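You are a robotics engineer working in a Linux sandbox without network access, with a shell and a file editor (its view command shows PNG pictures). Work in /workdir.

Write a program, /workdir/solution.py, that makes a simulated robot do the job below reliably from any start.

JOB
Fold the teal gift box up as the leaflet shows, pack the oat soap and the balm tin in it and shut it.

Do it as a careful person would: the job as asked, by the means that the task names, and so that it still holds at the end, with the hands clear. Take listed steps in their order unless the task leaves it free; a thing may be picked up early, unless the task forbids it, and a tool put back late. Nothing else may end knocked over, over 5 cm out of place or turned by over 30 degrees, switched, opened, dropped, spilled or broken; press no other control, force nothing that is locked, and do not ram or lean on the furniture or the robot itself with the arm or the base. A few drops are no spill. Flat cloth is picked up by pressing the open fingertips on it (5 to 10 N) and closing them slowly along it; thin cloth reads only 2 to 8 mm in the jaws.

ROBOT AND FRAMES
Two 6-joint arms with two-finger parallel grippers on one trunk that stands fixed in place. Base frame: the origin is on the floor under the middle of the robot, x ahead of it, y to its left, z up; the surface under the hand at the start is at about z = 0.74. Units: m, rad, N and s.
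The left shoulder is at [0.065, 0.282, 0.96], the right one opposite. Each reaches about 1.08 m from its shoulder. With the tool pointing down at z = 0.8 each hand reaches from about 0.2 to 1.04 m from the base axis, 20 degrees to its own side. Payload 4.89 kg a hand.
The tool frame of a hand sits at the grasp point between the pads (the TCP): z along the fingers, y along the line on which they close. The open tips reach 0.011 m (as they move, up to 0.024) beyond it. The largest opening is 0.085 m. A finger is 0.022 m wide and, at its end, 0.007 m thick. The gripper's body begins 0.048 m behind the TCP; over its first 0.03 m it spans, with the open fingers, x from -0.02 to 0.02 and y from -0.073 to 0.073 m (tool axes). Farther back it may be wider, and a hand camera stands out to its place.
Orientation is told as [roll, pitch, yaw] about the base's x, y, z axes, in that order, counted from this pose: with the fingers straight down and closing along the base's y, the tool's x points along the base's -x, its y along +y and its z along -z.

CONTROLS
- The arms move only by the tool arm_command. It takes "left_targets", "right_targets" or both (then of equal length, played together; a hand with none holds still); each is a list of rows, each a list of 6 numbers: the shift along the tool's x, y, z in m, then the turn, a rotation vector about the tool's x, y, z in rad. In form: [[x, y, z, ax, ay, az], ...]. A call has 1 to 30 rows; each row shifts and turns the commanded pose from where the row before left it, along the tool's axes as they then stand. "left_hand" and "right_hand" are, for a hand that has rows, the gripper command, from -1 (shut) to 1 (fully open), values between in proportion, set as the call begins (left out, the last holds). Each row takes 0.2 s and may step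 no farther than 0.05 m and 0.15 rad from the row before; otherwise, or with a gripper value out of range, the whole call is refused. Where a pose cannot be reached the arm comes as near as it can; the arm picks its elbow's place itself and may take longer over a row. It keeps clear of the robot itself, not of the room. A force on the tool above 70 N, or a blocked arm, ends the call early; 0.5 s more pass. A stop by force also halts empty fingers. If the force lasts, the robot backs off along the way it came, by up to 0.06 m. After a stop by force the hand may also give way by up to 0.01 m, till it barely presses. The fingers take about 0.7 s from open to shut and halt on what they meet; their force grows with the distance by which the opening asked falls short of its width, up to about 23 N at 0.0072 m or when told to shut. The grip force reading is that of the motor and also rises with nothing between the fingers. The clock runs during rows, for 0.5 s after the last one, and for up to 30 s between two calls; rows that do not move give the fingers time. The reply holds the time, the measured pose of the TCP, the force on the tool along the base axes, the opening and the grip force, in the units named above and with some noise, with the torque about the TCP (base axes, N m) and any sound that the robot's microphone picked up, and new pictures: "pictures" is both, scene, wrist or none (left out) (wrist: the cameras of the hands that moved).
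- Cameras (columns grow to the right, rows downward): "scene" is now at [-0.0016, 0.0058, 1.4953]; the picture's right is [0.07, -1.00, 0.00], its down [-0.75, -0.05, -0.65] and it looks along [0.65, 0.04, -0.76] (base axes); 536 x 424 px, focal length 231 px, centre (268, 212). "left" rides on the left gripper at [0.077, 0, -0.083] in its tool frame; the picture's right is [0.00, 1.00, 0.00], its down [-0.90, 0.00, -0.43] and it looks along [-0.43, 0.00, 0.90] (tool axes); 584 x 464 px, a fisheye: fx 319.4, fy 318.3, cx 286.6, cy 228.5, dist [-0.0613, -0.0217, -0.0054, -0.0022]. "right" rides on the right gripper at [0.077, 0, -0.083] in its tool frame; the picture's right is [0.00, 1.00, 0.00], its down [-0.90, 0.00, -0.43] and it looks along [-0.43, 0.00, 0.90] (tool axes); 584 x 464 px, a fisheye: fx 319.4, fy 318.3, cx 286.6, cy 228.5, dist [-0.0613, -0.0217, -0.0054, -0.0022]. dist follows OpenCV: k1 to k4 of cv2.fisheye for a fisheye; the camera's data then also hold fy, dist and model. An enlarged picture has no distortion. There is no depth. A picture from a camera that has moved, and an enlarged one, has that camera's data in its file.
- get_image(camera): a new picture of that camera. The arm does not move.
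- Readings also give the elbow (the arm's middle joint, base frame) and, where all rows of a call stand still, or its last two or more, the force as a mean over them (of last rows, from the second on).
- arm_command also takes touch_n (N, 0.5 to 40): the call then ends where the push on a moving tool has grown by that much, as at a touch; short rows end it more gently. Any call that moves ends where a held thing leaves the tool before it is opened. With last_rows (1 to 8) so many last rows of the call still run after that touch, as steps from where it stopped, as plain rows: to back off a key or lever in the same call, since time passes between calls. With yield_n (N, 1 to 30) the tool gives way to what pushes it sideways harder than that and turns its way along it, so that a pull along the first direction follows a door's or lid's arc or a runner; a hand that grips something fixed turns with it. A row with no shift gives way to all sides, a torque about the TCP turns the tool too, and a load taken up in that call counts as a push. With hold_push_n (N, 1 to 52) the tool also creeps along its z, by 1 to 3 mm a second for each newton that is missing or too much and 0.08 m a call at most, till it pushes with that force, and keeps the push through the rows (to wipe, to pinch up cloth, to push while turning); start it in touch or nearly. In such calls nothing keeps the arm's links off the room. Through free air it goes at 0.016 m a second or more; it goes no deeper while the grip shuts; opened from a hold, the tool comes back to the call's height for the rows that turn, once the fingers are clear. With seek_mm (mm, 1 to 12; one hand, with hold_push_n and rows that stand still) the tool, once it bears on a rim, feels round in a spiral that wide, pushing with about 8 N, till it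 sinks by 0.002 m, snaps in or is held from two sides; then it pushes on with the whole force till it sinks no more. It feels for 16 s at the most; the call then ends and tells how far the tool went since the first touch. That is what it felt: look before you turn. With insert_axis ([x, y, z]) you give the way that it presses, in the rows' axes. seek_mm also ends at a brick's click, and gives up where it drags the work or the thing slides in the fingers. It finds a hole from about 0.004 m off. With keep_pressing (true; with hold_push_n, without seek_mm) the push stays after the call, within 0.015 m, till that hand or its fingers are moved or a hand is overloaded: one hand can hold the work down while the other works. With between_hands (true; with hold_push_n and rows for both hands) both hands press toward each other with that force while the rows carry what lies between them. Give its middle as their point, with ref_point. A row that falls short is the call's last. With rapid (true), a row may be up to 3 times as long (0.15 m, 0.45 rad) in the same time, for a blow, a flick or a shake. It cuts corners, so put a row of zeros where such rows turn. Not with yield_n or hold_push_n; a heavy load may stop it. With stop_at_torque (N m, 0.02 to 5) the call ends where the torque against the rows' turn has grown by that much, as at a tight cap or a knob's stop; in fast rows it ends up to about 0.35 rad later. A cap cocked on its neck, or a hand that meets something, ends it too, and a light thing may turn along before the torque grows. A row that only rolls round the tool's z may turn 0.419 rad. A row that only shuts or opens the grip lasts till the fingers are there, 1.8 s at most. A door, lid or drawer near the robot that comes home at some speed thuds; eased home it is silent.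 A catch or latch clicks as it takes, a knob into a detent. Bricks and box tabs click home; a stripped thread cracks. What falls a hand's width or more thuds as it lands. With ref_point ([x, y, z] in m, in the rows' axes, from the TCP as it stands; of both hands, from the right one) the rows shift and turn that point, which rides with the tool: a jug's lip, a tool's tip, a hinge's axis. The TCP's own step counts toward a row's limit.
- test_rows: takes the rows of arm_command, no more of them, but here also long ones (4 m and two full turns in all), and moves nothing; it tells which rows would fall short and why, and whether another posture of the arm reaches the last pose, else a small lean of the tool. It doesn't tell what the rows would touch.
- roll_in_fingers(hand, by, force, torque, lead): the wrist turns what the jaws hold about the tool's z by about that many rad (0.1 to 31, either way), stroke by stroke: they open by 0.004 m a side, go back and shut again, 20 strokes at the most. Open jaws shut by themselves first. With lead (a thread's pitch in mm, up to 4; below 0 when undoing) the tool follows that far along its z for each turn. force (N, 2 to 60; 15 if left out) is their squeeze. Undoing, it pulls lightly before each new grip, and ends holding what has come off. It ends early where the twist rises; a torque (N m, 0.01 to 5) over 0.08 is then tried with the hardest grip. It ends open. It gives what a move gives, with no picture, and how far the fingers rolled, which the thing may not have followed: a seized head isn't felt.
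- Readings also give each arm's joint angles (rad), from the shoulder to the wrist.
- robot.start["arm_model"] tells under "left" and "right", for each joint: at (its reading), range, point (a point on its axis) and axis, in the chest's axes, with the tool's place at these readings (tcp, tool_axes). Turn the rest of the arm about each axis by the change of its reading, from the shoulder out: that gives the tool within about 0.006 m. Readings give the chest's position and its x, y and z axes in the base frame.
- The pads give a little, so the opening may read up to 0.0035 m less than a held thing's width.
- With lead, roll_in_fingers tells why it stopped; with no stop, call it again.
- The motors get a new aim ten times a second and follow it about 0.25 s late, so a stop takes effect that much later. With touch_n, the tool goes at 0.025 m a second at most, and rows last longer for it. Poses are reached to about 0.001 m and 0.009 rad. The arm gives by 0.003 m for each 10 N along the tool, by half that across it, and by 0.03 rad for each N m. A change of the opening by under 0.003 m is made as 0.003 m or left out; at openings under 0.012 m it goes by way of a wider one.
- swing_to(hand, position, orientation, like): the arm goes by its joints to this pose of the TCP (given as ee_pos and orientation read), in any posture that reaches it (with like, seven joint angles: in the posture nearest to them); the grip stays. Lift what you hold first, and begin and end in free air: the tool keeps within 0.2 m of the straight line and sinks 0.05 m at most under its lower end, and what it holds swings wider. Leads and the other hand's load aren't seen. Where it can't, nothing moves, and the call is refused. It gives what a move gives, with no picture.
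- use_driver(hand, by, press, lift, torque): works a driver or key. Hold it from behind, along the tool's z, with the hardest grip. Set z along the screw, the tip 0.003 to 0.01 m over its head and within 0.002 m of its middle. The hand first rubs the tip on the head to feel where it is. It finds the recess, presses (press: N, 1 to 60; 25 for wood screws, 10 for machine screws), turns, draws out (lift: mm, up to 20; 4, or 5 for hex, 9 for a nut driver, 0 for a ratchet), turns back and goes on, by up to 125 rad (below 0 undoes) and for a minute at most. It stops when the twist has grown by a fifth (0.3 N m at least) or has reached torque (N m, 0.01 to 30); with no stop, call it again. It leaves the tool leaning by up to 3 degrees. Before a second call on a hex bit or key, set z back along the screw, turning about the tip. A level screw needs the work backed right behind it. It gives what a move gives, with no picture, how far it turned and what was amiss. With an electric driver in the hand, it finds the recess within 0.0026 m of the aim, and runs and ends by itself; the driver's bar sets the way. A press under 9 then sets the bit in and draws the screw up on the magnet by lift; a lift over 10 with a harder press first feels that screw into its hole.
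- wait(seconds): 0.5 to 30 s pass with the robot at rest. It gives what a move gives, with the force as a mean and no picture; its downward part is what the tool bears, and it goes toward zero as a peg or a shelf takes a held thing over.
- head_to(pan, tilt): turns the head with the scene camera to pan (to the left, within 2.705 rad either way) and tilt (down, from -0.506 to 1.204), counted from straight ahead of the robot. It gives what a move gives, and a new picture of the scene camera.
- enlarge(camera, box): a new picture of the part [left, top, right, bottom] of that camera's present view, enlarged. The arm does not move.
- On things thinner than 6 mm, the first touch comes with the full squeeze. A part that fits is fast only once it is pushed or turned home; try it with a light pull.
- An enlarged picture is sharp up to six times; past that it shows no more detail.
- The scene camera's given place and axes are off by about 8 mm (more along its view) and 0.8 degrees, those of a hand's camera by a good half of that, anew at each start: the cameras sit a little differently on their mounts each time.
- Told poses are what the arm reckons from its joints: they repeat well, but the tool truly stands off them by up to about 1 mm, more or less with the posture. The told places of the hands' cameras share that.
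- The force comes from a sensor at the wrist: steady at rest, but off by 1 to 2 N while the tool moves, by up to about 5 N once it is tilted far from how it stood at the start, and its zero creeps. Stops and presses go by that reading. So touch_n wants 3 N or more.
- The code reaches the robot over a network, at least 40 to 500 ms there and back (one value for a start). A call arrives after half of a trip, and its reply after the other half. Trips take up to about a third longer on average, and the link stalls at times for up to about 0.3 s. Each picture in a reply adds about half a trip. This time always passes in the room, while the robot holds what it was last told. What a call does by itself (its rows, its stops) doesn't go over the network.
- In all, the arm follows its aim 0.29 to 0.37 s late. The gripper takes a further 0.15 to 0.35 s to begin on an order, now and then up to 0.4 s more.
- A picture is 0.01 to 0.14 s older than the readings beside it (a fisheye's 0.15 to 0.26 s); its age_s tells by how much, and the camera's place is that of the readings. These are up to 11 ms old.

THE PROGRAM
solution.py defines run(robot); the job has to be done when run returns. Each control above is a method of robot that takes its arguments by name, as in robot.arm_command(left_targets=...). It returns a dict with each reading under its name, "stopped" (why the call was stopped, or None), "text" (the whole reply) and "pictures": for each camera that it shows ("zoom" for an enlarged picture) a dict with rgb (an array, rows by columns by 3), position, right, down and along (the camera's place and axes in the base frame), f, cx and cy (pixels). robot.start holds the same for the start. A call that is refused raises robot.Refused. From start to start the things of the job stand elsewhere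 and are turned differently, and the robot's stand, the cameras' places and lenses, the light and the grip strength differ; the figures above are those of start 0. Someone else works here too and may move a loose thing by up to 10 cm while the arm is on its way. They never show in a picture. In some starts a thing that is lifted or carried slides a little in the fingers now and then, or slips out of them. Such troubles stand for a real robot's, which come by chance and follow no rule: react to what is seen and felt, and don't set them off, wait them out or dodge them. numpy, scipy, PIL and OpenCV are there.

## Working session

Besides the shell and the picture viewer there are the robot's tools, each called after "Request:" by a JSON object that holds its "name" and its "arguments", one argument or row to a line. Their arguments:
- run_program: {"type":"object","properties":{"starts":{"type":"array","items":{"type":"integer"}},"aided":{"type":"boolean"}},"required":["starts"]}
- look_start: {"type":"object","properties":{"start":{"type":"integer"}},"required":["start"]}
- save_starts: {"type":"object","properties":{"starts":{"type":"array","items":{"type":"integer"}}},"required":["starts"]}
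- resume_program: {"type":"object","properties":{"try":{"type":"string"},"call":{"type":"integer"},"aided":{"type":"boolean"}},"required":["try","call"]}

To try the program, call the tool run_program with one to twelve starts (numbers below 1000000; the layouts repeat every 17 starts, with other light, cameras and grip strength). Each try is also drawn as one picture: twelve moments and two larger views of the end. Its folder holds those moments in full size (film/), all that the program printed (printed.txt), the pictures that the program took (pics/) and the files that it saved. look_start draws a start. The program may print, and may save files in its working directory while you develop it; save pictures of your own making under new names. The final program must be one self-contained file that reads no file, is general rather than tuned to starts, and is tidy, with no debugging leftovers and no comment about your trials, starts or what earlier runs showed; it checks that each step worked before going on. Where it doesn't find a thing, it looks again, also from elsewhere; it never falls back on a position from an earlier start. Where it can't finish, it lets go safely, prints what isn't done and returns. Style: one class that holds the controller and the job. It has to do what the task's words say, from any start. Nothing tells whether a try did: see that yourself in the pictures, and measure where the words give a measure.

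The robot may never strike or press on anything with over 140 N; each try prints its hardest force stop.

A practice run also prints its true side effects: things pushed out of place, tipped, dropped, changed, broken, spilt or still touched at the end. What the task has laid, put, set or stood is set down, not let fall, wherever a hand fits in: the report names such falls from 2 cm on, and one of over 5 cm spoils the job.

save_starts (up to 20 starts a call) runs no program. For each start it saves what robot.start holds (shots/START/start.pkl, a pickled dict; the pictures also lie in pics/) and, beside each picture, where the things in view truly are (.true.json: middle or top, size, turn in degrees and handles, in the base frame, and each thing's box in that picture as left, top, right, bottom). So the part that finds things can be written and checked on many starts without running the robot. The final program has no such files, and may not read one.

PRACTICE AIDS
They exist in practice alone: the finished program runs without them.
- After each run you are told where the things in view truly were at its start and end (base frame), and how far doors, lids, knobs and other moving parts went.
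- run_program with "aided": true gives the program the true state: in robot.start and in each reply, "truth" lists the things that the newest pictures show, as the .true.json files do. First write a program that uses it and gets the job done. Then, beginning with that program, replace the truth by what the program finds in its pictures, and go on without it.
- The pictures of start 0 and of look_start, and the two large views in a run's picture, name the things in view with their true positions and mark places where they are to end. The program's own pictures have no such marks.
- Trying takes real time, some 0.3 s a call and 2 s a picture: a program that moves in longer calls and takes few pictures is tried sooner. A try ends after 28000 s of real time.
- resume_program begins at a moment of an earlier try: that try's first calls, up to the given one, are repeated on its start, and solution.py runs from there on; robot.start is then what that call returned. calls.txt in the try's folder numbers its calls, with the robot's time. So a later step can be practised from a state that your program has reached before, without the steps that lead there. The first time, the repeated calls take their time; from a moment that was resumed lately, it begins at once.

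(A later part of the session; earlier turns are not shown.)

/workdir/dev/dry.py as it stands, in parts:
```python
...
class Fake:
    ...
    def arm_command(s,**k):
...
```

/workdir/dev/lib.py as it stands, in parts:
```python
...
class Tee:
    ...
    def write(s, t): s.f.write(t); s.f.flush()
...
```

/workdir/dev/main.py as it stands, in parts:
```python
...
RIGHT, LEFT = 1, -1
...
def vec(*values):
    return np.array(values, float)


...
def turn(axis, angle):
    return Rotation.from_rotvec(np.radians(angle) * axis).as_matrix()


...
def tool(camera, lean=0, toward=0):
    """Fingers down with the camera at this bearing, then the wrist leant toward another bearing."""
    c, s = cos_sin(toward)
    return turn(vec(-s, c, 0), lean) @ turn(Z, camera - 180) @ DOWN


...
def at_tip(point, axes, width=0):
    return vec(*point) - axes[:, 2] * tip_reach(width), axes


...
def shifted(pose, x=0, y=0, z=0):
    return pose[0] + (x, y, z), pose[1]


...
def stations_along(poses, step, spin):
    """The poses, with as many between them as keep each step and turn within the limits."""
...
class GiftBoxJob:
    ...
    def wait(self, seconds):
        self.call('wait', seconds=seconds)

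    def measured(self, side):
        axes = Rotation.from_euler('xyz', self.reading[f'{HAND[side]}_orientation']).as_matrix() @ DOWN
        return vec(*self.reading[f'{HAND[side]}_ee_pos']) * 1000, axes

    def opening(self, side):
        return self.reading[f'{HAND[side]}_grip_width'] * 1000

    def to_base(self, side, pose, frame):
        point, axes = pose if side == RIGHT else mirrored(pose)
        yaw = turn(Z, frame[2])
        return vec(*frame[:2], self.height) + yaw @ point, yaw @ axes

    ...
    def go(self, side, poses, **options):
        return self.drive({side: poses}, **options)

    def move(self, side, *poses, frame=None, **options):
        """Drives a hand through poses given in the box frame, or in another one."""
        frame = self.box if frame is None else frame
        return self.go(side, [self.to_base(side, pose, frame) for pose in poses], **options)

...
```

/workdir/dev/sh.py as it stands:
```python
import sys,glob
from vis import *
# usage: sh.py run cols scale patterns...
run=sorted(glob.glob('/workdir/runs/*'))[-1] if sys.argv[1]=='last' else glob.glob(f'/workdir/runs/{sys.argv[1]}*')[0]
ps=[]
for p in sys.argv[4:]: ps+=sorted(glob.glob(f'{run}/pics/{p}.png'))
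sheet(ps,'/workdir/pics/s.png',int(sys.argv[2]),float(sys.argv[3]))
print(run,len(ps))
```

View /workdir/pics/s.png

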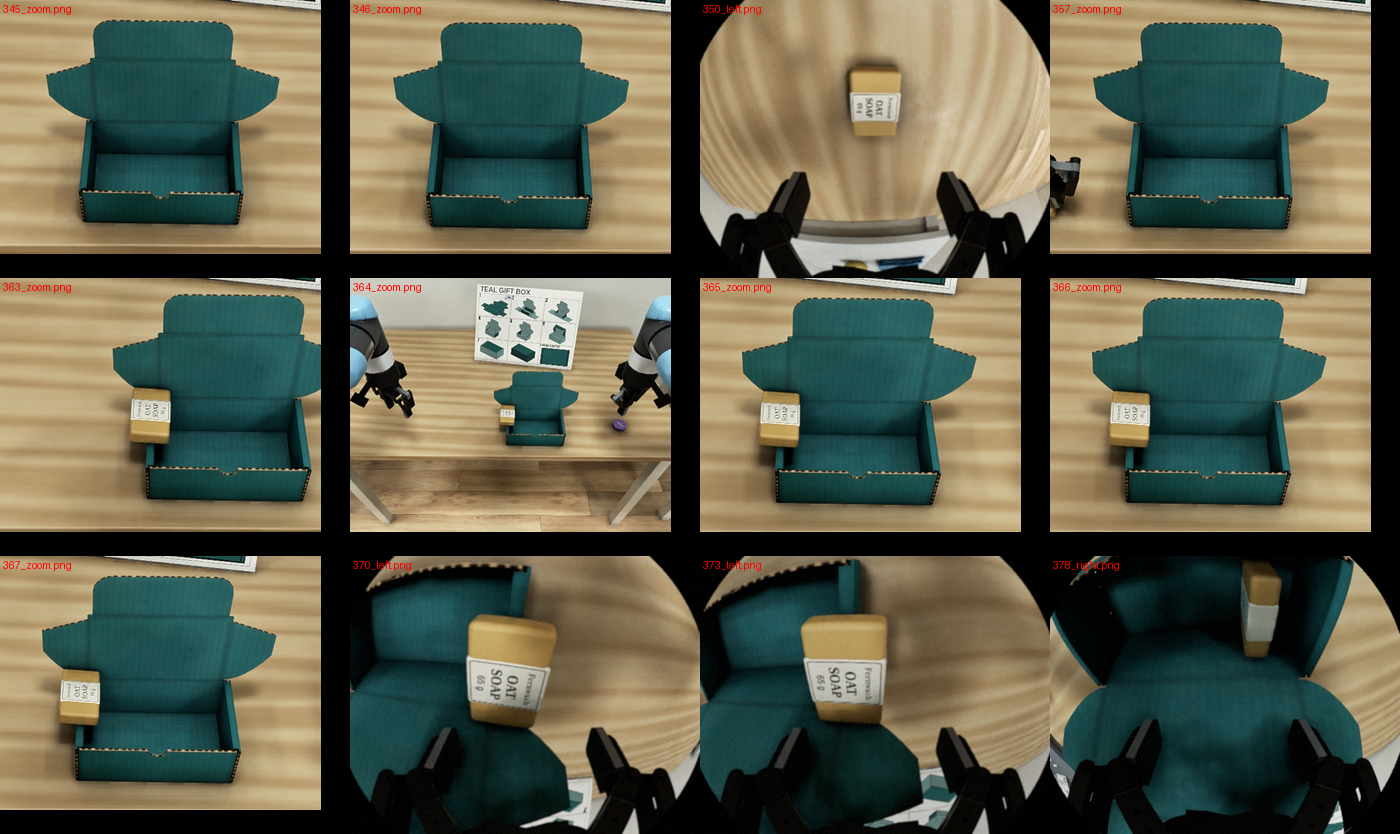

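```bash
cd /workdir; cat > solution.py <<'EOF'
def run(robot):
    print(robot.start['text'][:1800])
    r = robot.enlarge(camera='scene', box=[160, 130, 380, 304])
    for t in r.get('truth', []):
        if t['name'] in ('teal gift box', 'oat soap'): print(t)
    robot.get_image(camera='left')
EOF
```

```text
(no output)
```

Request:
{"name": "resume_program", "arguments": {
  "try": "055_start102",
  "call": 308,
  "aided": true
}}

```text
start 102: the program ran to its end; ended at 702 s after 2 calls; force stops 0; side effects: gift soap is still touched; picture: runs/056_start102/film.png
truly, at the start (base frame, m): teal gift box middle [0.635, 0.048, 0.741], turned -76.0 degrees; oat soap middle [0.715, 0.309, 0.749], turned 82.0 degrees; teal gift box inside top [0.639, 0.049, 0.743], turned -76.0 degrees; balm tin middle [0.594, -0.226, 0.749], turned 32.0 degrees; teal gift box left inner wall middle [0.589, 0.236, 0.741], turned to 0.0 degrees (shut 90.0, open 0.0); teal gift box left wall top middle [0.597, 0.203, 0.741], turned to 0.0 degrees (shut 90.0, open 0.0); teal gift box left outer wall middle [0.606, 0.169, 0.741], turned to -0.0 degrees (shut 90.0, open 0.0); teal gift box right front ear middle [0.581, -0.083, 0.741], turned to -0.0 degrees (shut 90.0, open 0.0); teal gift box left front ear middle [0.527, 0.138, 0.741], turned to -0.0 degrees (shut 90.0, open 0.0); teal gift box right inner wall middle [0.682, -0.141, 0.741], turned to 0.0 degrees (shut 90.0, open 0.0); teal gift box right wall top middle [0.673, -0.108, 0.741], turned to 0.0 degrees (shut 90.0, open 0.0); teal gift box right outer wall middle [0.665, -0.074, 0.741], turned to -0.0 degrees (shut 90.0, open 0.0); teal gift box left back ear middle [0.69, 0.178,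 0.741], turned to 0.0 degrees (shut 90.0, open 0.0); teal gift box front wall middle [0.553, 0.027, 0.741], turned to 0.0 degrees (shut 90.0, open 0.0); teal gift box right back ear middle [0.744, -0.043, 0.741], turned to 0.0 degrees (shut 90.0, open 0.0); teal gift box left lid wing middle [0.775, 0.19, 0.741], turned to 0.0 degrees (shut 90.0, open 0.0)
truly, at the end (base frame, m): teal gift box middle [0.578, -0.07, 0.742], turned -88.0 degrees; oat soap middle [0.592, 0.012, 0.814], turned -1.0 degrees; teal gift box inside top [0.582, -0.07, 0.743], turned -88.0 degrees; balm tin middle [0.602, -0.381, 0.749], turned 33.0 degrees; teal gift box left wall top middle [0.575, 0.02, 0.804], turned to 95.0 degrees (shut 90.0, open 0.0); teal gift box left inner wall middle [0.575, 0.017, 0.773], turned to 85.3 degrees (shut 90.0, open 0.0); teal gift box left outer wall middle [0.574, 0.023, 0.773], turned to 89.6 degrees (shut 90.0, open 0.0); teal gift box left lid wing middle [0.631, 0.038, 0.857], turned to -2.9 degrees (shut 90.0, open 0.0); teal gift box front wall middle [0.524, -0.072, 0.773], turned to 89.3 degrees (shut 90.0, open 0.0); teal gift box back wall middle [0.633, -0.068, 0.774], turned to 88.9 degrees (shut 90.0, open 0.0); teal gift box lid middle [0.634, -0.067, 0.857], turned to 0.3 degrees (shut 90.0, open 0.0); teal gift box tuck flap middle [0.635, -0.067, 0.938], turned to -0.0 degrees (shut 90.0, open 0.0); teal gift box right inner wall middle [0.582, -0.156, 0.775], turned to 98.4 degrees (shut 90.0, open 0.0); teal gift box right wall top middle [0.582, -0.16, 0.806], turned to 80.9 degrees (shut 90.0, open 0.0); teal gift box right outer wall middle [0.582, -0.163, 0.774], turned to 89.6 degrees (shut 90.0, open 0.0); teal gift box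 right back ear middle [0.613, -0.159, 0.773], turned to 89.5 degrees (shut 90.0, open 0.0)
truly, parts that move: teal gift box left inner wall turns from 90 (shut) to 0 (open) degrees: 0 at the start, 0 to 101 on the way, 85.3 at the end; teal gift box left wall top turns from 90 (shut) to 0 (open) degrees: 0 at the start, -0.2 to 98.8 on the way, 95 at the end; teal gift box left outer wall turns from 90 (shut) to 0 (open) degrees: -0 at the start, -0.4 to 90.5 on the way, 89.6 at the end; teal gift box right front ear turns from 90 (shut) to 0 (open) degrees: -0 at the start, -21.3 to 145.8 on the way, 89.5 at the end; teal gift box left front ear turns from 90 (shut) to 0 (open) degrees: -0 at the start, -21.3 to 147.9 on the way, 89.5 at the end; teal gift box right inner wall turns from 90 (shut) to 0 (open) degrees: 0 at the start, 0 to 104 on the way, 98.4 at the end; teal gift box right wall top turns from 90 (shut) to 0 (open) degrees: 0 at the start, -0.1 to 99.4 on the way, 80.9 at the end; teal gift box right outer wall turns from 90 (shut) to 0 (open) degrees: -0 at the start, -0 to 90.5 on the way, 89.6 at the end
clock: 701.5
left_ee_pos: [0.5692, 0.012, 0.8054]
left_orientation: [0.002, -0.285, -0.019]
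left_contact_force: [-7.0, -2.0, 47.0]
left_torque: [0.43, -0.39, 0.08]
left_grip_width: 0.0472
left_gripper_force: 40.7
left_joint angles: [0.52, 0.592, 0.0, 1.852, 2.691, 1.707, 0.483]
left_elbow: [0.262, 0.2961, 1.313]
right_ee_pos: [0.5095, -0.31, 0.9412]
right_orientation: [-0.002, -0.002, 0.52]
right_contact_force: [0.5, 0.2, 0.3]
right_torque: [-0.03, 0.07, 0.0]
right_grip_width: 0.0
right_gripper_force: 33.6
right_joint angles: [-0.054, 0.017, 0.0, 2.096, 2.115, 1.573, -0.574]
right_elbow: [0.068, -0.4129, 1.385]
left joints allow a turn about the tool's z of: [3.491, -2.443]
chest position: [-0.0007, 0.0001, 0.96]
chest axes: [[1.0, 0.0, 0.0009], [0.0, 1.0, 0.0], [-0.0009, 0.0, 1.0]]
head pan, tilt: [0.0, 0.869]
{'name': 'teal gift box', 'centre': [0.578, -0.07, 0.742], 'size': [0.186, 0.108, 0.003], 'yaw': -88.0, 'tilt': 0, 'foot_top_z': [0.74, 0.744]}
{'name': 'oat soap', 'centre': [0.592, 0.012, 0.814], 'size': [0.074, 0.046, 0.019], 'yaw': -1.0, 'tilt': 4, 'foot_top_z': [0.803, 0.826]}
```

```bash
cd /workdir/dev; cat > /tmp/b.py <<'EOF'
main=open('/workdir/dev/main.py').read()
open('/workdir/solution.py','w').write(main+'''
def run(robot):
    def look():
        r = robot.enlarge(camera='scene', box=[160, 130, 380, 304])
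        return {t['name']: t for t in r.get('truth', [])}
    r = robot.wait(seconds=.5); robot.start.update({k: v for k, v in r.items() if k != 'pictures'}); robot.start['pictures'] = {'scene': None}
    j = GiftBoxJob(robot)
    T = look(); b = T['teal gift box']; j.box = vec(b['centre'][0]*1000, b['centre'][1]*1000, b['yaw'])
    def holding(x, y, level, lean=0):
        return at_tip((x, y, level), turn(Y, lean) @ tool(-90, 15, -90), 46)
    def say(p):
        T = look()
        print(p, j.measured(LEFT)[0].round(), j.reading['left_contact_force'], j.reading['stopped'], *[(T[n]['centre'], T[n]['yaw'], T[n]['tilt']) for n in ('teal gift box', 'oat soap') if n in T])
    say('start')
    for p in [(190,-30,50),(170,-30,84),(145,-27,84),(120,-23,84),(95,-20,84),(70,-17,84),(45,-13,84),(18,-10,84)]:
        j.move(LEFT, holding(*p), step=30); say(p)
''')
EOF
python3 /tmp/b.py
```

```text
(no output)
```

Request:
{"name": "resume_program", "arguments": {
  "try": "055_start102",
  "call": 307,
  "aided": true
}}

```text
start 102: the program ran to its end; ended at 712 s after 19 calls; force stops 0; side effects: gift soap is still touched; picture: runs/057_start102/film.png
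truly, at the start (base frame, m): teal gift box middle [0.635, 0.048, 0.741], turned -76.0 degrees; oat soap middle [0.715, 0.309, 0.749], turned 82.0 degrees; teal gift box inside top [0.639, 0.049, 0.743], turned -76.0 degrees; balm tin middle [0.594, -0.226, 0.749], turned 32.0 degrees; teal gift box left inner wall middle [0.589, 0.236, 0.741], turned to 0.0 degrees (shut 90.0, open 0.0); teal gift box left wall top middle [0.597, 0.203, 0.741], turned to 0.0 degrees (shut 90.0, open 0.0); teal gift box left outer wall middle [0.606, 0.169, 0.741], turned to -0.0 degrees (shut 90.0, open 0.0); teal gift box right front ear middle [0.581, -0.083, 0.741], turned to -0.0 degrees (shut 90.0, open 0.0); teal gift box left front ear middle [0.527, 0.138, 0.741], turned to -0.0 degrees (shut 90.0, open 0.0); teal gift box right inner wall middle [0.682, -0.141, 0.741], turned to 0.0 degrees (shut 90.0, open 0.0); teal gift box right wall top middle [0.673, -0.108, 0.741], turned to 0.0 degrees (shut 90.0, open 0.0); teal gift box right outer wall middle [0.665, -0.074, 0.741], turned to -0.0 degrees (shut 90.0, open 0.0); teal gift box left back ear middle [0.69, 0.178, 0.741], turned to 0.0 degrees (shut 90.0, open 0.0); teal gift box front wall middle [0.553, 0.027, 0.741], turned to 0.0 degrees (shut 90.0, open 0.0); teal gift box right back ear middle [0.744, -0.043, 0.741], turned to 0.0 degrees (shut 90.0, open 0.0); teal gift box left lid wing middle [0.775, 0.19, 0.741], turned to 0.0 degrees (shut 90.0, open 0.0)
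truly, at the end (base frame, m): teal gift box middle [0.571, -0.027, 0.741], turned -88.0 degrees; oat soap middle [0.575, 0.018, 0.816], turned 2.0 degrees; teal gift box inside top [0.575, -0.027, 0.743], turned -88.0 degrees; balm tin middle [0.602, -0.381, 0.749], turned 33.0 degrees; teal gift box left wall top middle [0.567, 0.063, 0.805], turned to 80.6 degrees (shut 90.0, open 0.0); teal gift box left inner wall middle [0.567, 0.059, 0.775], turned to 98.7 degrees (shut 90.0, open 0.0); teal gift box left front ear middle [0.537, 0.062, 0.772], turned to 89.5 degrees (shut 90.0, open 0.0); teal gift box lid middle [0.626, -0.025, 0.857], turned to 0.5 degrees (shut 90.0, open 0.0); teal gift box left outer wall middle [0.567, 0.066, 0.773], turned to 89.6 degrees (shut 90.0, open 0.0); teal gift box front wall middle [0.517, -0.029, 0.773], turned to 89.3 degrees (shut 90.0, open 0.0); teal gift box left lid wing middle [0.621, 0.08, 0.857], turned to 1.4 degrees (shut 90.0, open 0.0); teal gift box left back ear middle [0.598, 0.064, 0.772], turned to 89.5 degrees (shut 90.0, open 0.0); teal gift box back wall middle [0.625, -0.025, 0.773], turned to 89.3 degrees (shut 90.0, open 0.0); teal gift box tuck flap middle [0.626, -0.025, 0.937], turned to -0.0 degrees (shut 90.0, open 0.0); teal gift box right wall top middle [0.575, -0.117, 0.805], turned to 80.9 degrees (shut 90.0, open 0.0); teal gift box right inner wall middle [0.575, -0.113, 0.775], turned to 98.4 degrees (shut 90.0, open 0.0)
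truly, parts that move: teal gift box left inner wall turns from 90 (shut) to 0 (open) degrees: 0 at the start, 0 to 101 on the way, 98.7 at the end; teal gift box left wall top turns from 90 (shut) to 0 (open) degrees: 0 at the start, -0.2 to 98.8 on the way, 80.6 at the end; teal gift box left outer wall turns from 90 (shut) to 0 (open) degrees: -0 at the start, -0.4 to 90.5 on the way, 89.6 at the end; teal gift box right front ear turns from 90 (shut) to 0 (open) degrees: -0 at the start, -21.3 to 145.8 on the way, 89.5 at the end; teal gift box left front ear turns from 90 (shut) to 0 (open) degrees: -0 at the start, -21.3 to 147.9 on the way, 89.5 at the end; teal gift box right inner wall turns from 90 (shut) to 0 (open) degrees: 0 at the start, 0 to 104 on the way, 98.4 at the end; teal gift box right wall top turns from 90 (shut) to 0 (open) degrees: 0 at the start, -0.1 to 99.4 on the way, 80.9 at the end; teal gift box right outer wall turns from 90 (shut) to 0 (open) degrees: -0 at the start, -0 to 90.5 on the way, 89.6 at the end
start [536. 208. 778.] [-0.9, -0.7, 4.2] None ([0.566, -0.002, 0.741], -91.0, 0) ([0.56, 0.21, 0.75], 3.0, 0)
(190, -30, 50) [534. 188. 811.] [-2.1, -0.9, 0.2] None ([0.566, -0.002, 0.741], -91.0, 0) ([0.558, 0.19, 0.782], 3.0, 0)
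(170, -30, 84) [534. 168. 844.] [-1.6, 0.2, -0.1] None ([0.566, -0.002, 0.741], -91.0, 0) ([0.558, 0.169, 0.816], 3.0, 1)
(145, -27, 84) [536. 143. 844.] [-1.1, -0.4, 0.7] None ([0.566, -0.002, 0.741], -91.0, 0) ([0.561, 0.144, 0.816], 3.0, 1)
(120, -23, 84) [540. 118. 844.] [-1.3, -0.4, 0.4] None ([0.566, -0.002, 0.741], -91.0, 0) ([0.564, 0.119, 0.815], 3.0, 1)
(95, -20, 84) [542.  93. 845.] [-1.9, 0.3, 1.9] None ([0.57, -0.017, 0.741], -88.0, 0) ([0.567, 0.094, 0.816], 2.0, 0)
(70, -17, 84) [544.  68. 845.] [-1.7, 0.3, 1.7] None ([0.571, -0.027, 0.741], -88.0, 0) ([0.569, 0.069, 0.817], 2.0, 1)
(45, -13, 84) [548.  43. 845.] [-1.4, 0.0, 2.3] None ([0.571, -0.027, 0.741], -88.0, 0) ([0.573, 0.044, 0.817], 2.0, 0)
(18, -10, 84) [551.  16. 844.] [-1.6, -0.7, 0.3] None ([0.571, -0.027, 0.741], -88.0, 0) ([0.575, 0.018, 0.815], 2.0, 0)
```

```bash
cd /workdir/dev; cat > /tmp/b.py <<'EOF'
main=open('/workdir/dev/main.py').read()
open('/workdir/solution.py','w').write(main+'''
def run(robot):
    def look():
        r = robot.get_image(camera='left')
        return {t['name']: t for t in r.get('truth', [])}
    robot.start['pictures'] = {'scene': None}
    j = GiftBoxJob(robot)
    j.box = vec(566, -2, -91)
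    def holding(x, y, level, lean=0):
        return at_tip((x, y, level), turn(Y, lean) @ tool(-90, 15, -90), 46)
    def say(p):
        T = look(); P, R = j.measured(LEFT)
        print(p, P.round(), j.reading['left_contact_force'], j.opening(LEFT), j.reading['left_gripper_force'], j.reading['stopped'], *[((R.T @ (vec(*T[n]['centre'])*1000 - P)).round(), T[n]['centre'][2], T[n]['tilt']) for n in ('oat soap',) if n in T])
    say('start')
    j.go(LEFT, [shifted(j.aim[LEFT], z=9)], step=20); say('lifted')
    st = stations_along([j.aim[LEFT], j.to_base(LEFT, holding(210, -30, 16), j.box)], 40, 7.5)[1:]
    for i in range(0, len(st), 3):
        j.go(LEFT, st[i:i+3]); say(i)
''')
EOF
python3 /tmp/b.py
```

```text
(no output)
```

Request:
{"name": "resume_program", "arguments": {
  "try": "055_start102",
  "call": 303,
  "aided": true
}}

```text
start 102: the program ran to its end; ended at 701 s after 11 calls; force stops 0; side effects: gift soap is still touched; picture: runs/058_start102/film.png
truly, at the start (base frame, m): teal gift box middle [0.635, 0.048, 0.741], turned -76.0 degrees; oat soap middle [0.715, 0.309, 0.749], turned 82.0 degrees; teal gift box inside top [0.639, 0.049, 0.743], turned -76.0 degrees; balm tin middle [0.594, -0.226, 0.749], turned 32.0 degrees; teal gift box left inner wall middle [0.589, 0.236, 0.741], turned to 0.0 degrees (shut 90.0, open 0.0); teal gift box left wall top middle [0.597, 0.203, 0.741], turned to 0.0 degrees (shut 90.0, open 0.0); teal gift box left outer wall middle [0.606, 0.169, 0.741], turned to -0.0 degrees (shut 90.0, open 0.0); teal gift box right front ear middle [0.581, -0.083, 0.741], turned to -0.0 degrees (shut 90.0, open 0.0); teal gift box left front ear middle [0.527, 0.138, 0.741], turned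 to -0.0 degrees (shut 90.0, open 0.0); teal gift box right inner wall middle [0.682, -0.141, 0.741], turned to 0.0 degrees (shut 90.0, open 0.0); teal gift box right wall top middle [0.673, -0.108, 0.741], turned to 0.0 degrees (shut 90.0, open 0.0); teal gift box right outer wall middle [0.665, -0.074, 0.741], turned to -0.0 degrees (shut 90.0, open 0.0); teal gift box left back ear middle [0.69, 0.178, 0.741], turned to 0.0 degrees (shut 90.0, open 0.0); teal gift box front wall middle [0.553, 0.027, 0.741], turned to 0.0 degrees (shut 90.0, open 0.0); teal gift box right back ear middle [0.744, -0.043, 0.741], turned to 0.0 degrees (shut 90.0, open 0.0); teal gift box left lid wing middle [0.775, 0.19, 0.741], turned to 0.0 degrees (shut 90.0, open 0.0)
truly, at the end (base frame, m): teal gift box middle [0.566, -0.002, 0.741], turned -91.0 degrees; oat soap middle [0.553, 0.208, 0.75], turned -1.0 degrees; teal gift box inside top [0.57, -0.002, 0.743], turned -91.0 degrees; balm tin middle [0.602, -0.381, 0.749], turned 33.0 degrees; teal gift box left outer wall middle [0.568, 0.092, 0.773], turned to 89.6 degrees (shut 90.0, open 0.0); teal gift box left wall top middle [0.567, 0.088, 0.805], turned to 80.1 degrees (shut 90.0, open 0.0); teal gift box left inner wall middle [0.567, 0.085, 0.775], turned to 99.2 degrees (shut 90.0, open 0.0); teal gift box left lid wing middle [0.622, 0.103, 0.857], turned to 1.4 degrees (shut 90.0, open 0.0); teal gift box front wall middle [0.512, -0.001, 0.773], turned to 89.1 degrees (shut 90.0, open 0.0); teal gift box back wall middle [0.621, -0.003, 0.773], turned to 89.1 degrees (shut 90.0, open 0.0); teal gift box lid middle [0.621, -0.003, 0.857], turned to 0.6 degrees (shut 90.0, open 0.0); teal gift box right lid wing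 middle [0.619, -0.108, 0.857], turned to 1.3 degrees (shut 90.0, open 0.0); teal gift box right wall top middle [0.565, -0.092, 0.805], turned to 80.9 degrees (shut 90.0, open 0.0); teal gift box right outer wall middle [0.565, -0.095, 0.773], turned to 89.6 degrees (shut 90.0, open 0.0); teal gift box tuck flap middle [0.622, -0.003, 0.937], turned to -0.0 degrees (shut 90.0, open 0.0); teal gift box right inner wall middle [0.565, -0.088, 0.775], turned to 98.4 degrees (shut 90.0, open 0.0)
truly, parts that move: teal gift box left inner wall turns from 90 (shut) to 0 (open) degrees: 0 at the start, 0 to 101 on the way, 99.2 at the end; teal gift box left wall top turns from 90 (shut) to 0 (open) degrees: 0 at the start, -0.2 to 98.8 on the way, 80.1 at the end; teal gift box left outer wall turns from 90 (shut) to 0 (open) degrees: -0 at the start, -0.4 to 90.5 on the way, 89.6 at the end; teal gift box right front ear turns from 90 (shut) to 0 (open) degrees: -0 at the start, -21.3 to 145.8 on the way, 89.5 at the end; teal gift box left front ear turns from 90 (shut) to 0 (open) degrees: -0 at the start, -21.3 to 147.9 on the way, 89.5 at the end; teal gift box right inner wall turns from 90 (shut) to 0 (open) degrees: 0 at the start, 0 to 104 on the way, 98.4 at the end; teal gift box right wall top turns from 90 (shut) to 0 (open) degrees: 0 at the start, -0.1 to 99.4 on the way, 80.9 at the end; teal gift box right outer wall turns from 90 (shut) to 0 (open) degrees: -0 at the start, -0 to 90.5 on the way, 89.6 at the end
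start [721. 401. 768.] [-0.5, 0.5, 0.7] 46.0 41.2 None (array([ 2.,  1., 18.]), 0.75, 0)
lifted [721. 401. 777.] [-0.2, 0.1, -0.1] 46.0 41.1 None (array([ 1.,  1., 18.]), 0.759, 0)
0 [675. 352. 777.] [-0.3, 0.2, 0.0] 46.0 41.0 None (array([ 2., -0., 19.]), 0.759, 0)
3 [627. 304. 777.] [-0.6, -0.2, 1.4] 46.0 30.0 None (array([-11.,   0.,  31.]), 0.75, 0)
6 [581. 256. 777.] [-0.7, 0.0, 1.0] 46.0 40.4 None (array([-11.,   0.,  31.]), 0.75, 0)
9 [534. 208. 778.] [-1.3, -0.5, 1.4] 46.0 40.8 None (array([-11.,  -0.,  32.]), 0.75, 0)
```

```bash
cd /workdir/runs; for r in 055_start107 055_start108; do python3 - $r <<'EOF'
import sys
L=[l.split() for l in open(sys.argv[1]+'/calls.txt')]
s=''
for l in L:
    c={'arm_command':'a','wait':'w','enlarge':f'[E{l[0]}]','get_image':'G','head_to':'H'}[l[3]]
    s+=c
print(s)
EOF
done; ls 055_start107/pics | grep png | tr '\n' ' '
```

```text
HaaaaaaaaaaaaaaaawGawGaawGawGa[E31][E32]awGaawGaawGaawGaaaaaaawGa[E58]aw[E61]aaaaa[E67]aw[E70]aaaaa[E76]aw[E79]aaaaa[E85]aw[E88]aaaaa[E94]awGawGaawGawGa[E109][E110]aw[E113]aaaaa[E119]aw[E122]aaawawaaaa[E133]aw[E136]aaawawaaaa[E147]aw[E150]aaaaaaaaa[E160]aw[E163]aaawawaaaaa[E175]aw[E178]aaaawawaawawaaaaa[E196]aw[E199]aaaawawaawawaaaaa[E217]aw[E220]aaaawaaaawaaaaaaaaaaaawaaaaa[E249]aw[E252]aaaaaawaaaaaaaaaaaaaaaa[E276][E277]awGaaaaaw[E287]aaaaaaa[E295][E296][E297]awGaaaaaw[E307]aaaaaaa[E315][E316]aw[E319]aaaawawaaaaa[E332]aw[E335]aaaawawaaaaa[E348]aw[E351]aaawaaawaaaaa[E365]aw[E368]aaawaaaaaaw[E380]aw[E383]aaawaaaaaaw[E395]
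HaaaaaaaaaaaaaaawGawGaawGawGa[E30][E31]awGaawGaaaaaaawGaawGaawGa[E57]aw[E60]aaaaa[E66]aw[E69]aaaaa[E75]awGawGaawGawGa[E90][E91]aw[E94]aaaaa[E100]aw[E103]aaawawaaaa[E114]aw[E117]aaawawaaaa[E128]aw[E131]aaaaaaaaa[E141]aw[E144]aaawawaaaaa[E156]aw[E159]aaaawawaawawaaaaa[E177]aw[E180]aaaawawaawawaaaaa[E198]aw[E201]aaaawaaaawaaaaaaaaaaaawaaaaa[E230]aw[E233]aaaawaaaaaaaaaaaawaaaaa[E257][E258]awGaaaaaw[E268]aaaaaaa[E276][E277][E278]awGaaaaaw[E288]aaaaaaa[E296][E297]aw[E300]aaaawawaaaaa[E313]aw[E316]aaaawawaaaaa[E329]aw[E332]aaawaaawaaaaa[E346]aw[E349]aaawaaaaaaw[E361]
000_left.png 000_right.png 000_scene.png 001_scene.png 026_right.png 030_right.png 035_left.png 039_left.png 041_zoom.png 042_zoom.png 046_left.png 051_left.png 055_right.png 060_right.png 071_right.png 074_zoom.png 077_zoom.png 085_zoom.png 089_zoom.png 096_zoom.png 100_zoom.png 107_zoom.png 111_zoom.png 118_zoom.png 121_right.png 124_right.png 129_left.png 133_left.png 135_zoom.png 136_zoom.png 139_zoom.png 146_zoom.png 150_zoom.png 163_zoom.png 167_zoom.png 180_zoom.png 183_zoom.png 194_zoom.png 197_zoom.png 211_zoom.png 215_zoom.png 235_zoom.png 238_zoom.png 259_zoom.png 262_zoom.png 293_zoom.png 297_zoom.png 322_zoom.png 323_zoom.png 326_left.png 334_zoom.png 342_zoom.png 343_zoom.png 344_zoom.png 347_right.png 355_zoom.png 363_zoom.png 364_zoom.png 367_zoom.png 381_zoom.png 385_zoom.png 399_zoom.png 402_zoom.png 417_zoom.png 420_zoom.png 432_zoom.png 435_zoom.png 448_zoom.png 
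```

```bash
cd /workdir/runs; for r in 049_start4[1245] 053_start68 053_start70; do echo $r; grep "roll_side" $r/log.txt | awk '{print $3,$4,$5,$7,$9,$10}' | awk -F'[: ]' '{print}' | grep -B1 -A2 -E " w(9|1[0-9])\.[0-9]" | head -12; done; cat ../dev/fm.py
```

```text
049_start41
roll_side:983 L (-81,-2,33) (1.6,1.2,2.3) (3,-0,2) w31.9
roll_side:984 L (-90,-2,34) (0.6,0.5,6.5) (0,-7,14) w9.3
roll_side:986 L (-90,-2,34) (0.4,1.0,6.5) (1,-1,0) w30.4
roll_side:988 L (-90,-2,109) (-0.2,0.8,1.3) (0,-1,-0) w30.4
--
roll_side:983 R (82,-3,31) (-0.8,0.1,0.8) (-1,0,4) w32.5
roll_side:984 R (89,-3,32) (-0.8,0.2,4.9) (-0,-2,12) w9.3
roll_side:986 R (90,-2,32) (-0.7,0.6,4.9) (-0,0,0) w30.4
roll_side:988 R (90,-3,106) (-0.3,0.2,-1.4) (-0,0,-0) w30.4
049_start42
roll_side:983 L (-83,-3,31) (-0.3,0.2,0.6) (-3,0,3) w31.2
roll_side:984 L (-90,-3,32) (0.2,0.1,5.0) (-1,-4,12) w9.1
roll_side:986 L (-90,-3,32) (0.2,-0.0,5.0) (-0,-0,0) w29.9
roll_side:988 L (-90,-3,107) (0.2,-0.4,-0.1) (-0,0,-0) w29.9
--
roll_side:983 R (81,-3,31) (-1.5,0.3,0.4) (-1,1,3) w31.7
roll_side:984 R (90,-3,32) (-0.6,-0.2,4.3) (-1,-1,14) w9.1
roll_side:986 R (90,-3,32) (-0.4,0.1,4.3) (-1,0,1) w29.9
roll_side:988 R (90,-3,107) (-0.2,0.2,-0.8) (0,-0,1) w29.9
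049_start44
roll_side:983 L (-81,-1,33) (1.5,1.8,2.5) (2,-0,8) w30.8
roll_side:984 L (-89,-2,34) (1.0,1.4,6.6) (1,-3,17) w9.2
roll_side:986 L (-89,-2,34) (0.9,1.0,6.8) (0,1,0) w30.0
roll_side:988 L (-89,-2,107) (0.9,0.7,-0.5) (-0,0,0) w30.0
--
roll_side:983 R (82,-3,31) (-0.1,-0.5,0.6) (-3,-2,0) w30.4
roll_side:984 R (90,-4,33) (-0.2,-0.6,5.4) (-2,-5,11) w9.2
roll_side:986 R (90,-4,33) (-0.1,-0.9,5.5) (-1,1,0) w30.0
roll_side:988 R (91,-3,108) (0.9,-0.2,0.6) (0,1,0) w30.0
--
roll_side:983 R (83,-3,33) (0.5,0.4,2.4) (4,-1,8) w29.1
roll_side:984 R (91,-3,33) (0.3,0.3,5.8) (1,-2,16) w9.2
049_start45
roll_side:983 L (-81,-3,33) (1.2,0.2,2.9) (1,-0,7) w32.4
roll_side:984 L (-90,-3,35) (-0.2,0.2,7.4) (-0,-3,18) w9.4
roll_side:986 L (-91,-2,34) (-0.4,0.9,7.0) (0,1,0) w29.9
roll_side:988 L (-91,-3,108) (-0.5,0.3,0.4) (-0,0,0) w29.9
--
roll_side:983 R (82,-3,31) (-0.7,-0.4,0.9) (-3,1,3) w31.7
roll_side:984 R (89,-4,32) (-1.1,-1.0,5.2) (-3,-5,13) w9.4
roll_side:986 R (89,-4,33) (-1.0,-1.2,5.4) (-0,1,0) w29.9
roll_side:988 R (90,-4,107) (0.1,-0.6,-0.0) (0,-0,0) w29.9
053_start68
roll_side:987 L (-83,-3,32) (-0.5,-0.3,1.1) (2,-1,1) w30.1
roll_side:988 L (-89,-3,32) (2.8,0.4,6.6) (2,-3,15) w11.5
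roll_side:988 L (-89,-3,32) (2.8,0.4,6.6) (2,-3,15) w11.5
roll_side:990 L (-91,-3,28) (0.9,-0.1,1.8) (-1,-2,6) w30.7
roll_side:992 L (-93,-3,106) (-1.1,-0.0,0.4) (-1,-0,0) w30.4
--
roll_side:987 R (83,-3,30) (0.4,0.3,-0.5) (-1,0,0) w31.6
roll_side:988 R (90,-2,31) (-2.7,0.6,5.6) (-4,-2,13) w12.1
roll_side:990 R (92,-3,27) (0.1,-0.0,1.3) (0,-1,5) w30.7
roll_side:992 R (93,-3,105) (0.4,-0.3,-0.4) (1,0,1) w30.4
053_start70
roll_side:987 L (-83,-3,31) (-0.2,0.5,0.4) (-4,-1,6) w31.6
roll_side:988 L (-89,-2,32) (3.1,1.0,5.8) (5,-1,10) w12.5
roll_side:990 L (-92,-2,27) (0.4,0.8,1.0) (1,0,5) w31.2
roll_side:992 L (-93,-3,105) (-0.3,0.2,-0.4) (1,-0,-1) w30.4
--
roll_side:987 R (82,-4,31) (-0.5,-0.7,0.7) (-2,1,-1) w31.2
roll_side:988 R (89,-3,32) (-3.4,-0.1,6.6) (-5,-3,10) w12.5
roll_side:990 R (92,-3,28) (-0.3,0.1,2.4) (1,-0,4) w30.8
roll_side:992 R (92,-4,106) (0.2,-0.9,0.6) (1,1,-0) w30.4
"""fm.py RUNS: per-step max force / err at call ends, retries"""
import sys,glob,re,collections,numpy as np
F=collections.defaultdict(list)
for p in sys.argv[1].split(','):
  for run in sorted(glob.glob(f'/workdir/runs/{p}*')):
    cnt=collections.Counter(); last=None; stops=[]
    for l in open(run+'/log.txt'):
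        m=re.match(r'\[(\d+) \d+s\] (\w+):\d+ [LR] \(.*?\) err \((.*?)\) F \((.*?)\) w[\d.-]+ ?(.*)',l)
        if m:
            F[m[2]].append((np.linalg.norm(eval(m[4])),np.linalg.norm(eval(m[3])),run.split('/')[-1]+':'+m[1]))
            if m[5] and m[2] not in('feel','feel_table'): stops.append(m[2]+':'+m[5][:45])
        if 'SURVEY' in l: cnt['survey']+=1
        if 'SPOT' in l: cnt['spot']+=1
        if 'TROUBLE' in l: stops.append(l.strip()[:80])
    print(run.split('/')[-1],dict(cnt),[s for s in stops if 'touch' not in s or 'pack' not in s and 'set_aside' not in s])
for k,v in F.items():
    a=max(v); b=max(v,key=lambda x:x[1])
    if a[0]>8: print(k,'F %.0f'%a[0],a[2],'| err %.1f'%b[1],b[2])
```

```bash
cd /workdir; sed -n 258,276p runs/055_start107/calls.txt | tr '\n' ';'; echo; sed -n 229,249p runs/055_start107/calls.txt | tr '\n' ';'; cat > solution.py <<'EOF'
def run(robot):
    def say(r):
        print({k: r.get(k) for k in ('right_ee_pos', 'right_orientation', 'right_contact_force', 'right_torque', 'right_grip_width', 'right_gripper_force', 'left_contact_force', 'heard', 'stopped')})
    say(robot.start)
    r = robot.enlarge(camera='scene', box=[200, 150, 360, 277])
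    print([(t['name'][14:], t.get('now'), t['centre']) for t in r.get('truth', []) if 'right' in t['name'] or t['name'] == 'teal gift box'])
    robot.get_image(camera='right')
    say(robot.arm_command(right_targets=[[0]*6]*4, right_hand=30/42.5-1))
    robot.get_image(camera='right')
    robot.enlarge(camera='scene', box=[200, 150, 360, 277])
EOF
```

```text
258 542.1 s arm_command;259 543.2 s wait;260 544.7 s arm_command;261 546.0 s arm_command;262 547.7 s arm_command;263 550.7 s arm_command;264 553.0 s arm_command;265 556.3 s arm_command;266 558.2 s arm_command;267 560.2 s arm_command;268 563.2 s arm_command;269 564.3 s arm_command;270 567.3 s arm_command;271 570.0 s arm_command;272 571.9 s arm_command;273 573.4 s arm_command;274 576.1 s arm_command;275 578.6 s arm_command;276 578.7 s enlarge;
229 485.2 s arm_command;230 486.3 s wait;231 488.0 s arm_command;232 489.3 s arm_command;233 491.0 s arm_command;234 493.1 s arm_command;235 495.4 s arm_command;236 498.7 s arm_command;237 500.6 s arm_command;238 501.9 s arm_command;239 505.1 s arm_command;240 507.0 s arm_command;241 508.1 s arm_command;242 509.6 s arm_command;243 510.7 s wait;244 512.6 s arm_command;245 515.0 s arm_command;246 515.9 s arm_command;247 518.0 s arm_command;248 521.5 s arm_command;249 521.6 s enlarge;
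```

Request:
{"name": "resume_program", "arguments": {
  "try": "055_start107",
  "call": 268,
  "aided": true
}}

```text
start 107: the program ran to its end; ended at 566 s after 5 calls; force stops 0; side effects: gift box is still touched; gift box front is still touched; gift box right dust is still touched; picture: runs/059_start107/film.png
truly, at the start (base frame, m): teal gift box middle [0.708, 0.06, 0.741], turned -96.0 degrees; oat soap middle [0.799, 0.409, 0.749], turned -53.0 degrees; teal gift box inside top [0.712, 0.06, 0.743], turned -96.0 degrees; balm tin middle [0.663, -0.238, 0.749], turned -10.0 degrees; teal gift box right inner wall middle [0.688, -0.133, 0.741], turned to 0.0 degrees (shut 90.0, open 0.0); teal gift box right wall top middle [0.692, -0.099, 0.741], turned to 0.0 degrees (shut 90.0, open 0.0); teal gift box right front ear middle [0.613, -0.045, 0.741], turned to -0.0 degrees (shut 90.0, open 0.0); teal gift box right outer wall middle [0.695, -0.064, 0.741], turned to -0.0 degrees (shut 90.0, open 0.0); teal gift box right back ear middle [0.78, -0.062, 0.741], turned to 0.0 degrees (shut 90.0, open 0.0); teal gift box front wall middle [0.623, 0.069, 0.741], turned to 0.0 degrees (shut 90.0, open 0.0); teal gift box left inner wall middle [0.728, 0.253, 0.741], turned to 0.0 degrees (shut 90.0, open 0.0); teal gift box left wall top middle [0.724, 0.219, 0.741], turned to 0.0 degrees (shut 90.0, open 0.0); teal gift box right lid wing middle [0.866, -0.062, 0.741], turned to 0.0 degrees (shut 90.0, open 0.0); teal gift box left front ear middle [0.636, 0.182, 0.741], turned to -0.0 degrees (shut 90.0, open 0.0); teal gift box left outer wall middle [0.721, 0.184, 0.741], turned to -0.0 degrees (shut 90.0, open 0.0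); teal gift box back wall middle [0.793, 0.051, 0.741], turned to -0.0 degrees (shut 90.0, open 0.0)
truly, at the end (base frame, m): teal gift box middle [0.606, 0.001, 0.742], turned -90.0 degrees; oat soap middle [0.799, 0.409, 0.749], turned -53.0 degrees; teal gift box inside top [0.61, 0.001, 0.744], turned -90.0 degrees; balm tin middle [0.655, -0.38, 0.749], turned -11.0 degrees; teal gift box right inner wall middle [0.605, -0.086, 0.775], turned to 98.4 degrees (shut 90.0, open 0.0); teal gift box right outer wall middle [0.605, -0.093, 0.774], turned to 89.6 degrees (shut 90.0, open 0.0); teal gift box right front ear middle [0.574, -0.089, 0.772], turned to 89.5 degrees (shut 90.0, open 0.0); teal gift box right back ear middle [0.636, -0.09, 0.773], turned to 89.5 degrees (shut 90.0, open 0.0); teal gift box right wall top middle [0.605, -0.09, 0.806], turned to 80.8 degrees (shut 90.0, open 0.0); teal gift box left front ear middle [0.575, 0.091, 0.772], turned to 89.5 degrees (shut 90.0, open 0.0); teal gift box front wall middle [0.551, 0.001, 0.773], turned to 88.6 degrees (shut 90.0, open 0.0); teal gift box left inner wall middle [0.605, 0.087, 0.775], turned to 98.2 degrees (shut 90.0, open 0.0); teal gift box left outer wall middle [0.605, 0.094, 0.774], turned to 89.6 degrees (shut 90.0, open 0.0); teal gift box left wall top middle [0.605, 0.091, 0.806], turned to 81.1 degrees (shut 90.0, open 0.0); teal gift box left back ear middle [0.636, 0.091, 0.773], turned to 89.5 degrees (shut 90.0, open 0.0); teal gift box right lid wing middle [0.659, -0.105, 0.858], turned to 1.3 degrees (shut 90.0, open 0.0)
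truly, parts that move: teal gift box right inner wall turns from 90 (shut) to 0 (open) degrees: 0 at the start, 0 to 99.6 on the way, 98.4 at the end; teal gift box right wall top turns from 90 (shut) to 0 (open) degrees: 0 at the start, -0.1 to 99.5 on the way, 80.8 at the end; teal gift box right front ear turns from 90 (shut) to 0 (open) degrees: -0 at the start, -22 to 146.6 on the way, 89.5 at the end; teal gift box right outer wall turns from 90 (shut) to 0 (open) degrees: -0 at the start, -0.4 to 90.4 on the way, 89.6 at the end; teal gift box right back ear turns from 90 (shut) to 0 (open) degrees: 0 at the start, -24.2 to 142.8 on the way, 89.5 at the end; teal gift box front wall turns from 90 (shut) to 0 (open) degrees: 0 at the start, 0 to 144.3 on the way, 88.6 at the end; teal gift box left inner wall turns from 90 (shut) to 0 (open) degrees: 0 at the start, 0 to 99.9 on the way, 98.2 at the end; teal gift box left wall top turns from 90 (shut) to 0 (open) degrees: 0 at the start, -0.1 to 99 on the way, 81.1 at the end
{'right_ee_pos': [0.603, -0.0887, 0.7736], 'right_orientation': [-0.091, -0.002, 0.0], 'right_contact_force': [-6.8, 1.2, 18.2], 'right_torque': [1.64, -0.66, -0.06], 'right_grip_width': 0.0123, 'right_gripper_force': 32.8, 'left_contact_force': [1.9, 1.0, 13.0], 'heard': 'click, click', 'stopped': None}
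[('', None, [0.606, 0.001, 0.741]), ('right inner wall', 99.5, [0.605, -0.086, 0.775]), ('right outer wall', 90.4, [0.605, -0.092, 0.773]), ('right front ear', 89.9, [0.574, -0.089, 0.772]), ('right wall top', 80.9, [0.605, -0.089, 0.805]), ('right back ear', 89.9, [0.637, -0.089, 0.772]), ('right lid wing', 1.3, [0.662, -0.105, 0.857])]
{'right_ee_pos': [0.6039, -0.0887, 0.7735], 'right_orientation': [-0.091, -0.006, -0.002], 'right_contact_force': [-0.4, -0.7, 0.3], 'right_torque': [0.1, -0.07, 0.0], 'right_grip_width': 0.0304, 'right_gripper_force': 0.1, 'left_contact_force': [0.5, 0.7, 14.5], 'heard': None, 'stopped': None}
```

```bash
cd /workdir/dev; python3 sh.py 055_start107 4 0.65 417_zoom 432_zoom 435_zoom 448_zoom; for r in ../runs/055_start1*; do echo -n "$r: "; python3 - $r <<'EOF'
import sys
L=[l.split() for l in open(sys.argv[1]+'/calls.txt')]
s=''.join({'arm_command':'a','wait':'w','enlarge':'E','get_image':'G','head_to':'H'}[l[3]] for l in L)
print(s.count('aaawaaaaaawE'), s[-150:])
EOF
done
```

```text
/workdir/runs/055_start107 4
../runs/055_start102: 0 awGaaaaaaawGaawGaawGaawGaawGaaaEEEawGaaaaaaawGaawGaawGaawGaawGaawGaaaaaawGaawGaawGaawGaawGaaaaaaawGaawGaawGaawGaawGaaaaaaawGaawGaawGaawGaawGaaaaaaEEEE
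../runs/055_start103: 1 aaaaaaaaaawaaaaaEawEaaaawaaaaaaaaaaaawaaaaaEEawGaaaaawEaaaaaaaEEEawGaaaaawEaaaaaaaEEawEaaaawawaaaaaEawEaaaaaawawaaaaaEawEaaawaaawaaaaaEawEaaawaaaaaawE
../runs/055_start104: 1 aaaaaaaaawaaaaaEawEaaaawaaaaaaaaaaaaawaaaaaEEawGaaaaawEaaaaaaaEEEawGaaaaawEaaaaaaaEEawEaaaawawaaaaaEawEaaaawawaaaaaEawEaaawaaawaaaaaEawEaaawaaaaaawEEE
../runs/055_start105: 1 aaaaaaawaaaaaEawEaaaaaawaaaaaaaaaaaaawaaaaaEEawGaaaaawEaaaaaaaEEEawGaaaaawEaaaaaaaEEawEaaaawawaaaaaEawEaaaaaawawaaaaaEawEaaawaaawaaaaaEawEaaawaaaaaawE
../runs/055_start106: 1 aaaaaaaaaaawaaaaaEawEaaaawaaaaaaaaaaaaawaaaaaEEawGaaaaawEaaaaaaaEEEawGaaaaawEaaaaaaaEEawEaaaawawaaaaaEawEaaaawawaaaaaEawEaaawaaawaaaaaEawEaaawaaaaaawE
../runs/055_start107: 2 aaaEawEaaaaaawaaaaaaaaaaaaaaaaEEawGaaaaawEaaaaaaaEEEawGaaaaawEaaaaaaaEEawEaaaawawaaaaaEawEaaaawawaaaaaEawEaaawaaawaaaaaEawEaaawaaaaaawEawEaaawaaaaaawE
../runs/055_start108: 1 aaaaaaaaaaaawaaaaaEawEaaaawaaaaaaaaaaaawaaaaaEEawGaaaaawEaaaaaaaEEEawGaaaaawEaaaaaaaEEawEaaaawawaaaaaEawEaaaawawaaaaaEawEaaawaaawaaaaaEawEaaawaaaaaawE
../runs/055_start109: 1 aaaaaaaaaaaawaaaaaEawEaaaawaaaaaaaaaaaawaaaaaEEawGaaaaawEaaaaaaaEEEawGaaaaawEaaaaaaaEEawEaaaawawaaaaaEawEaaaawawaaaaaEawEaaawaaawaaaaaEawEaaawaaaaaawE
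../runs/055_start110: 1 aaaaaEawEaaaawaaaaaaaaaaaawaaaaaEEawGaaaaaaawGaawGaaaaawEaaaaaaaEEEawGaaaaawEaaaaaaaEEawEaaaawawaaaaaEawEaaaawawaaaaaEawEaaawaaawaaaaaEawEaaawaaaaaawE
```

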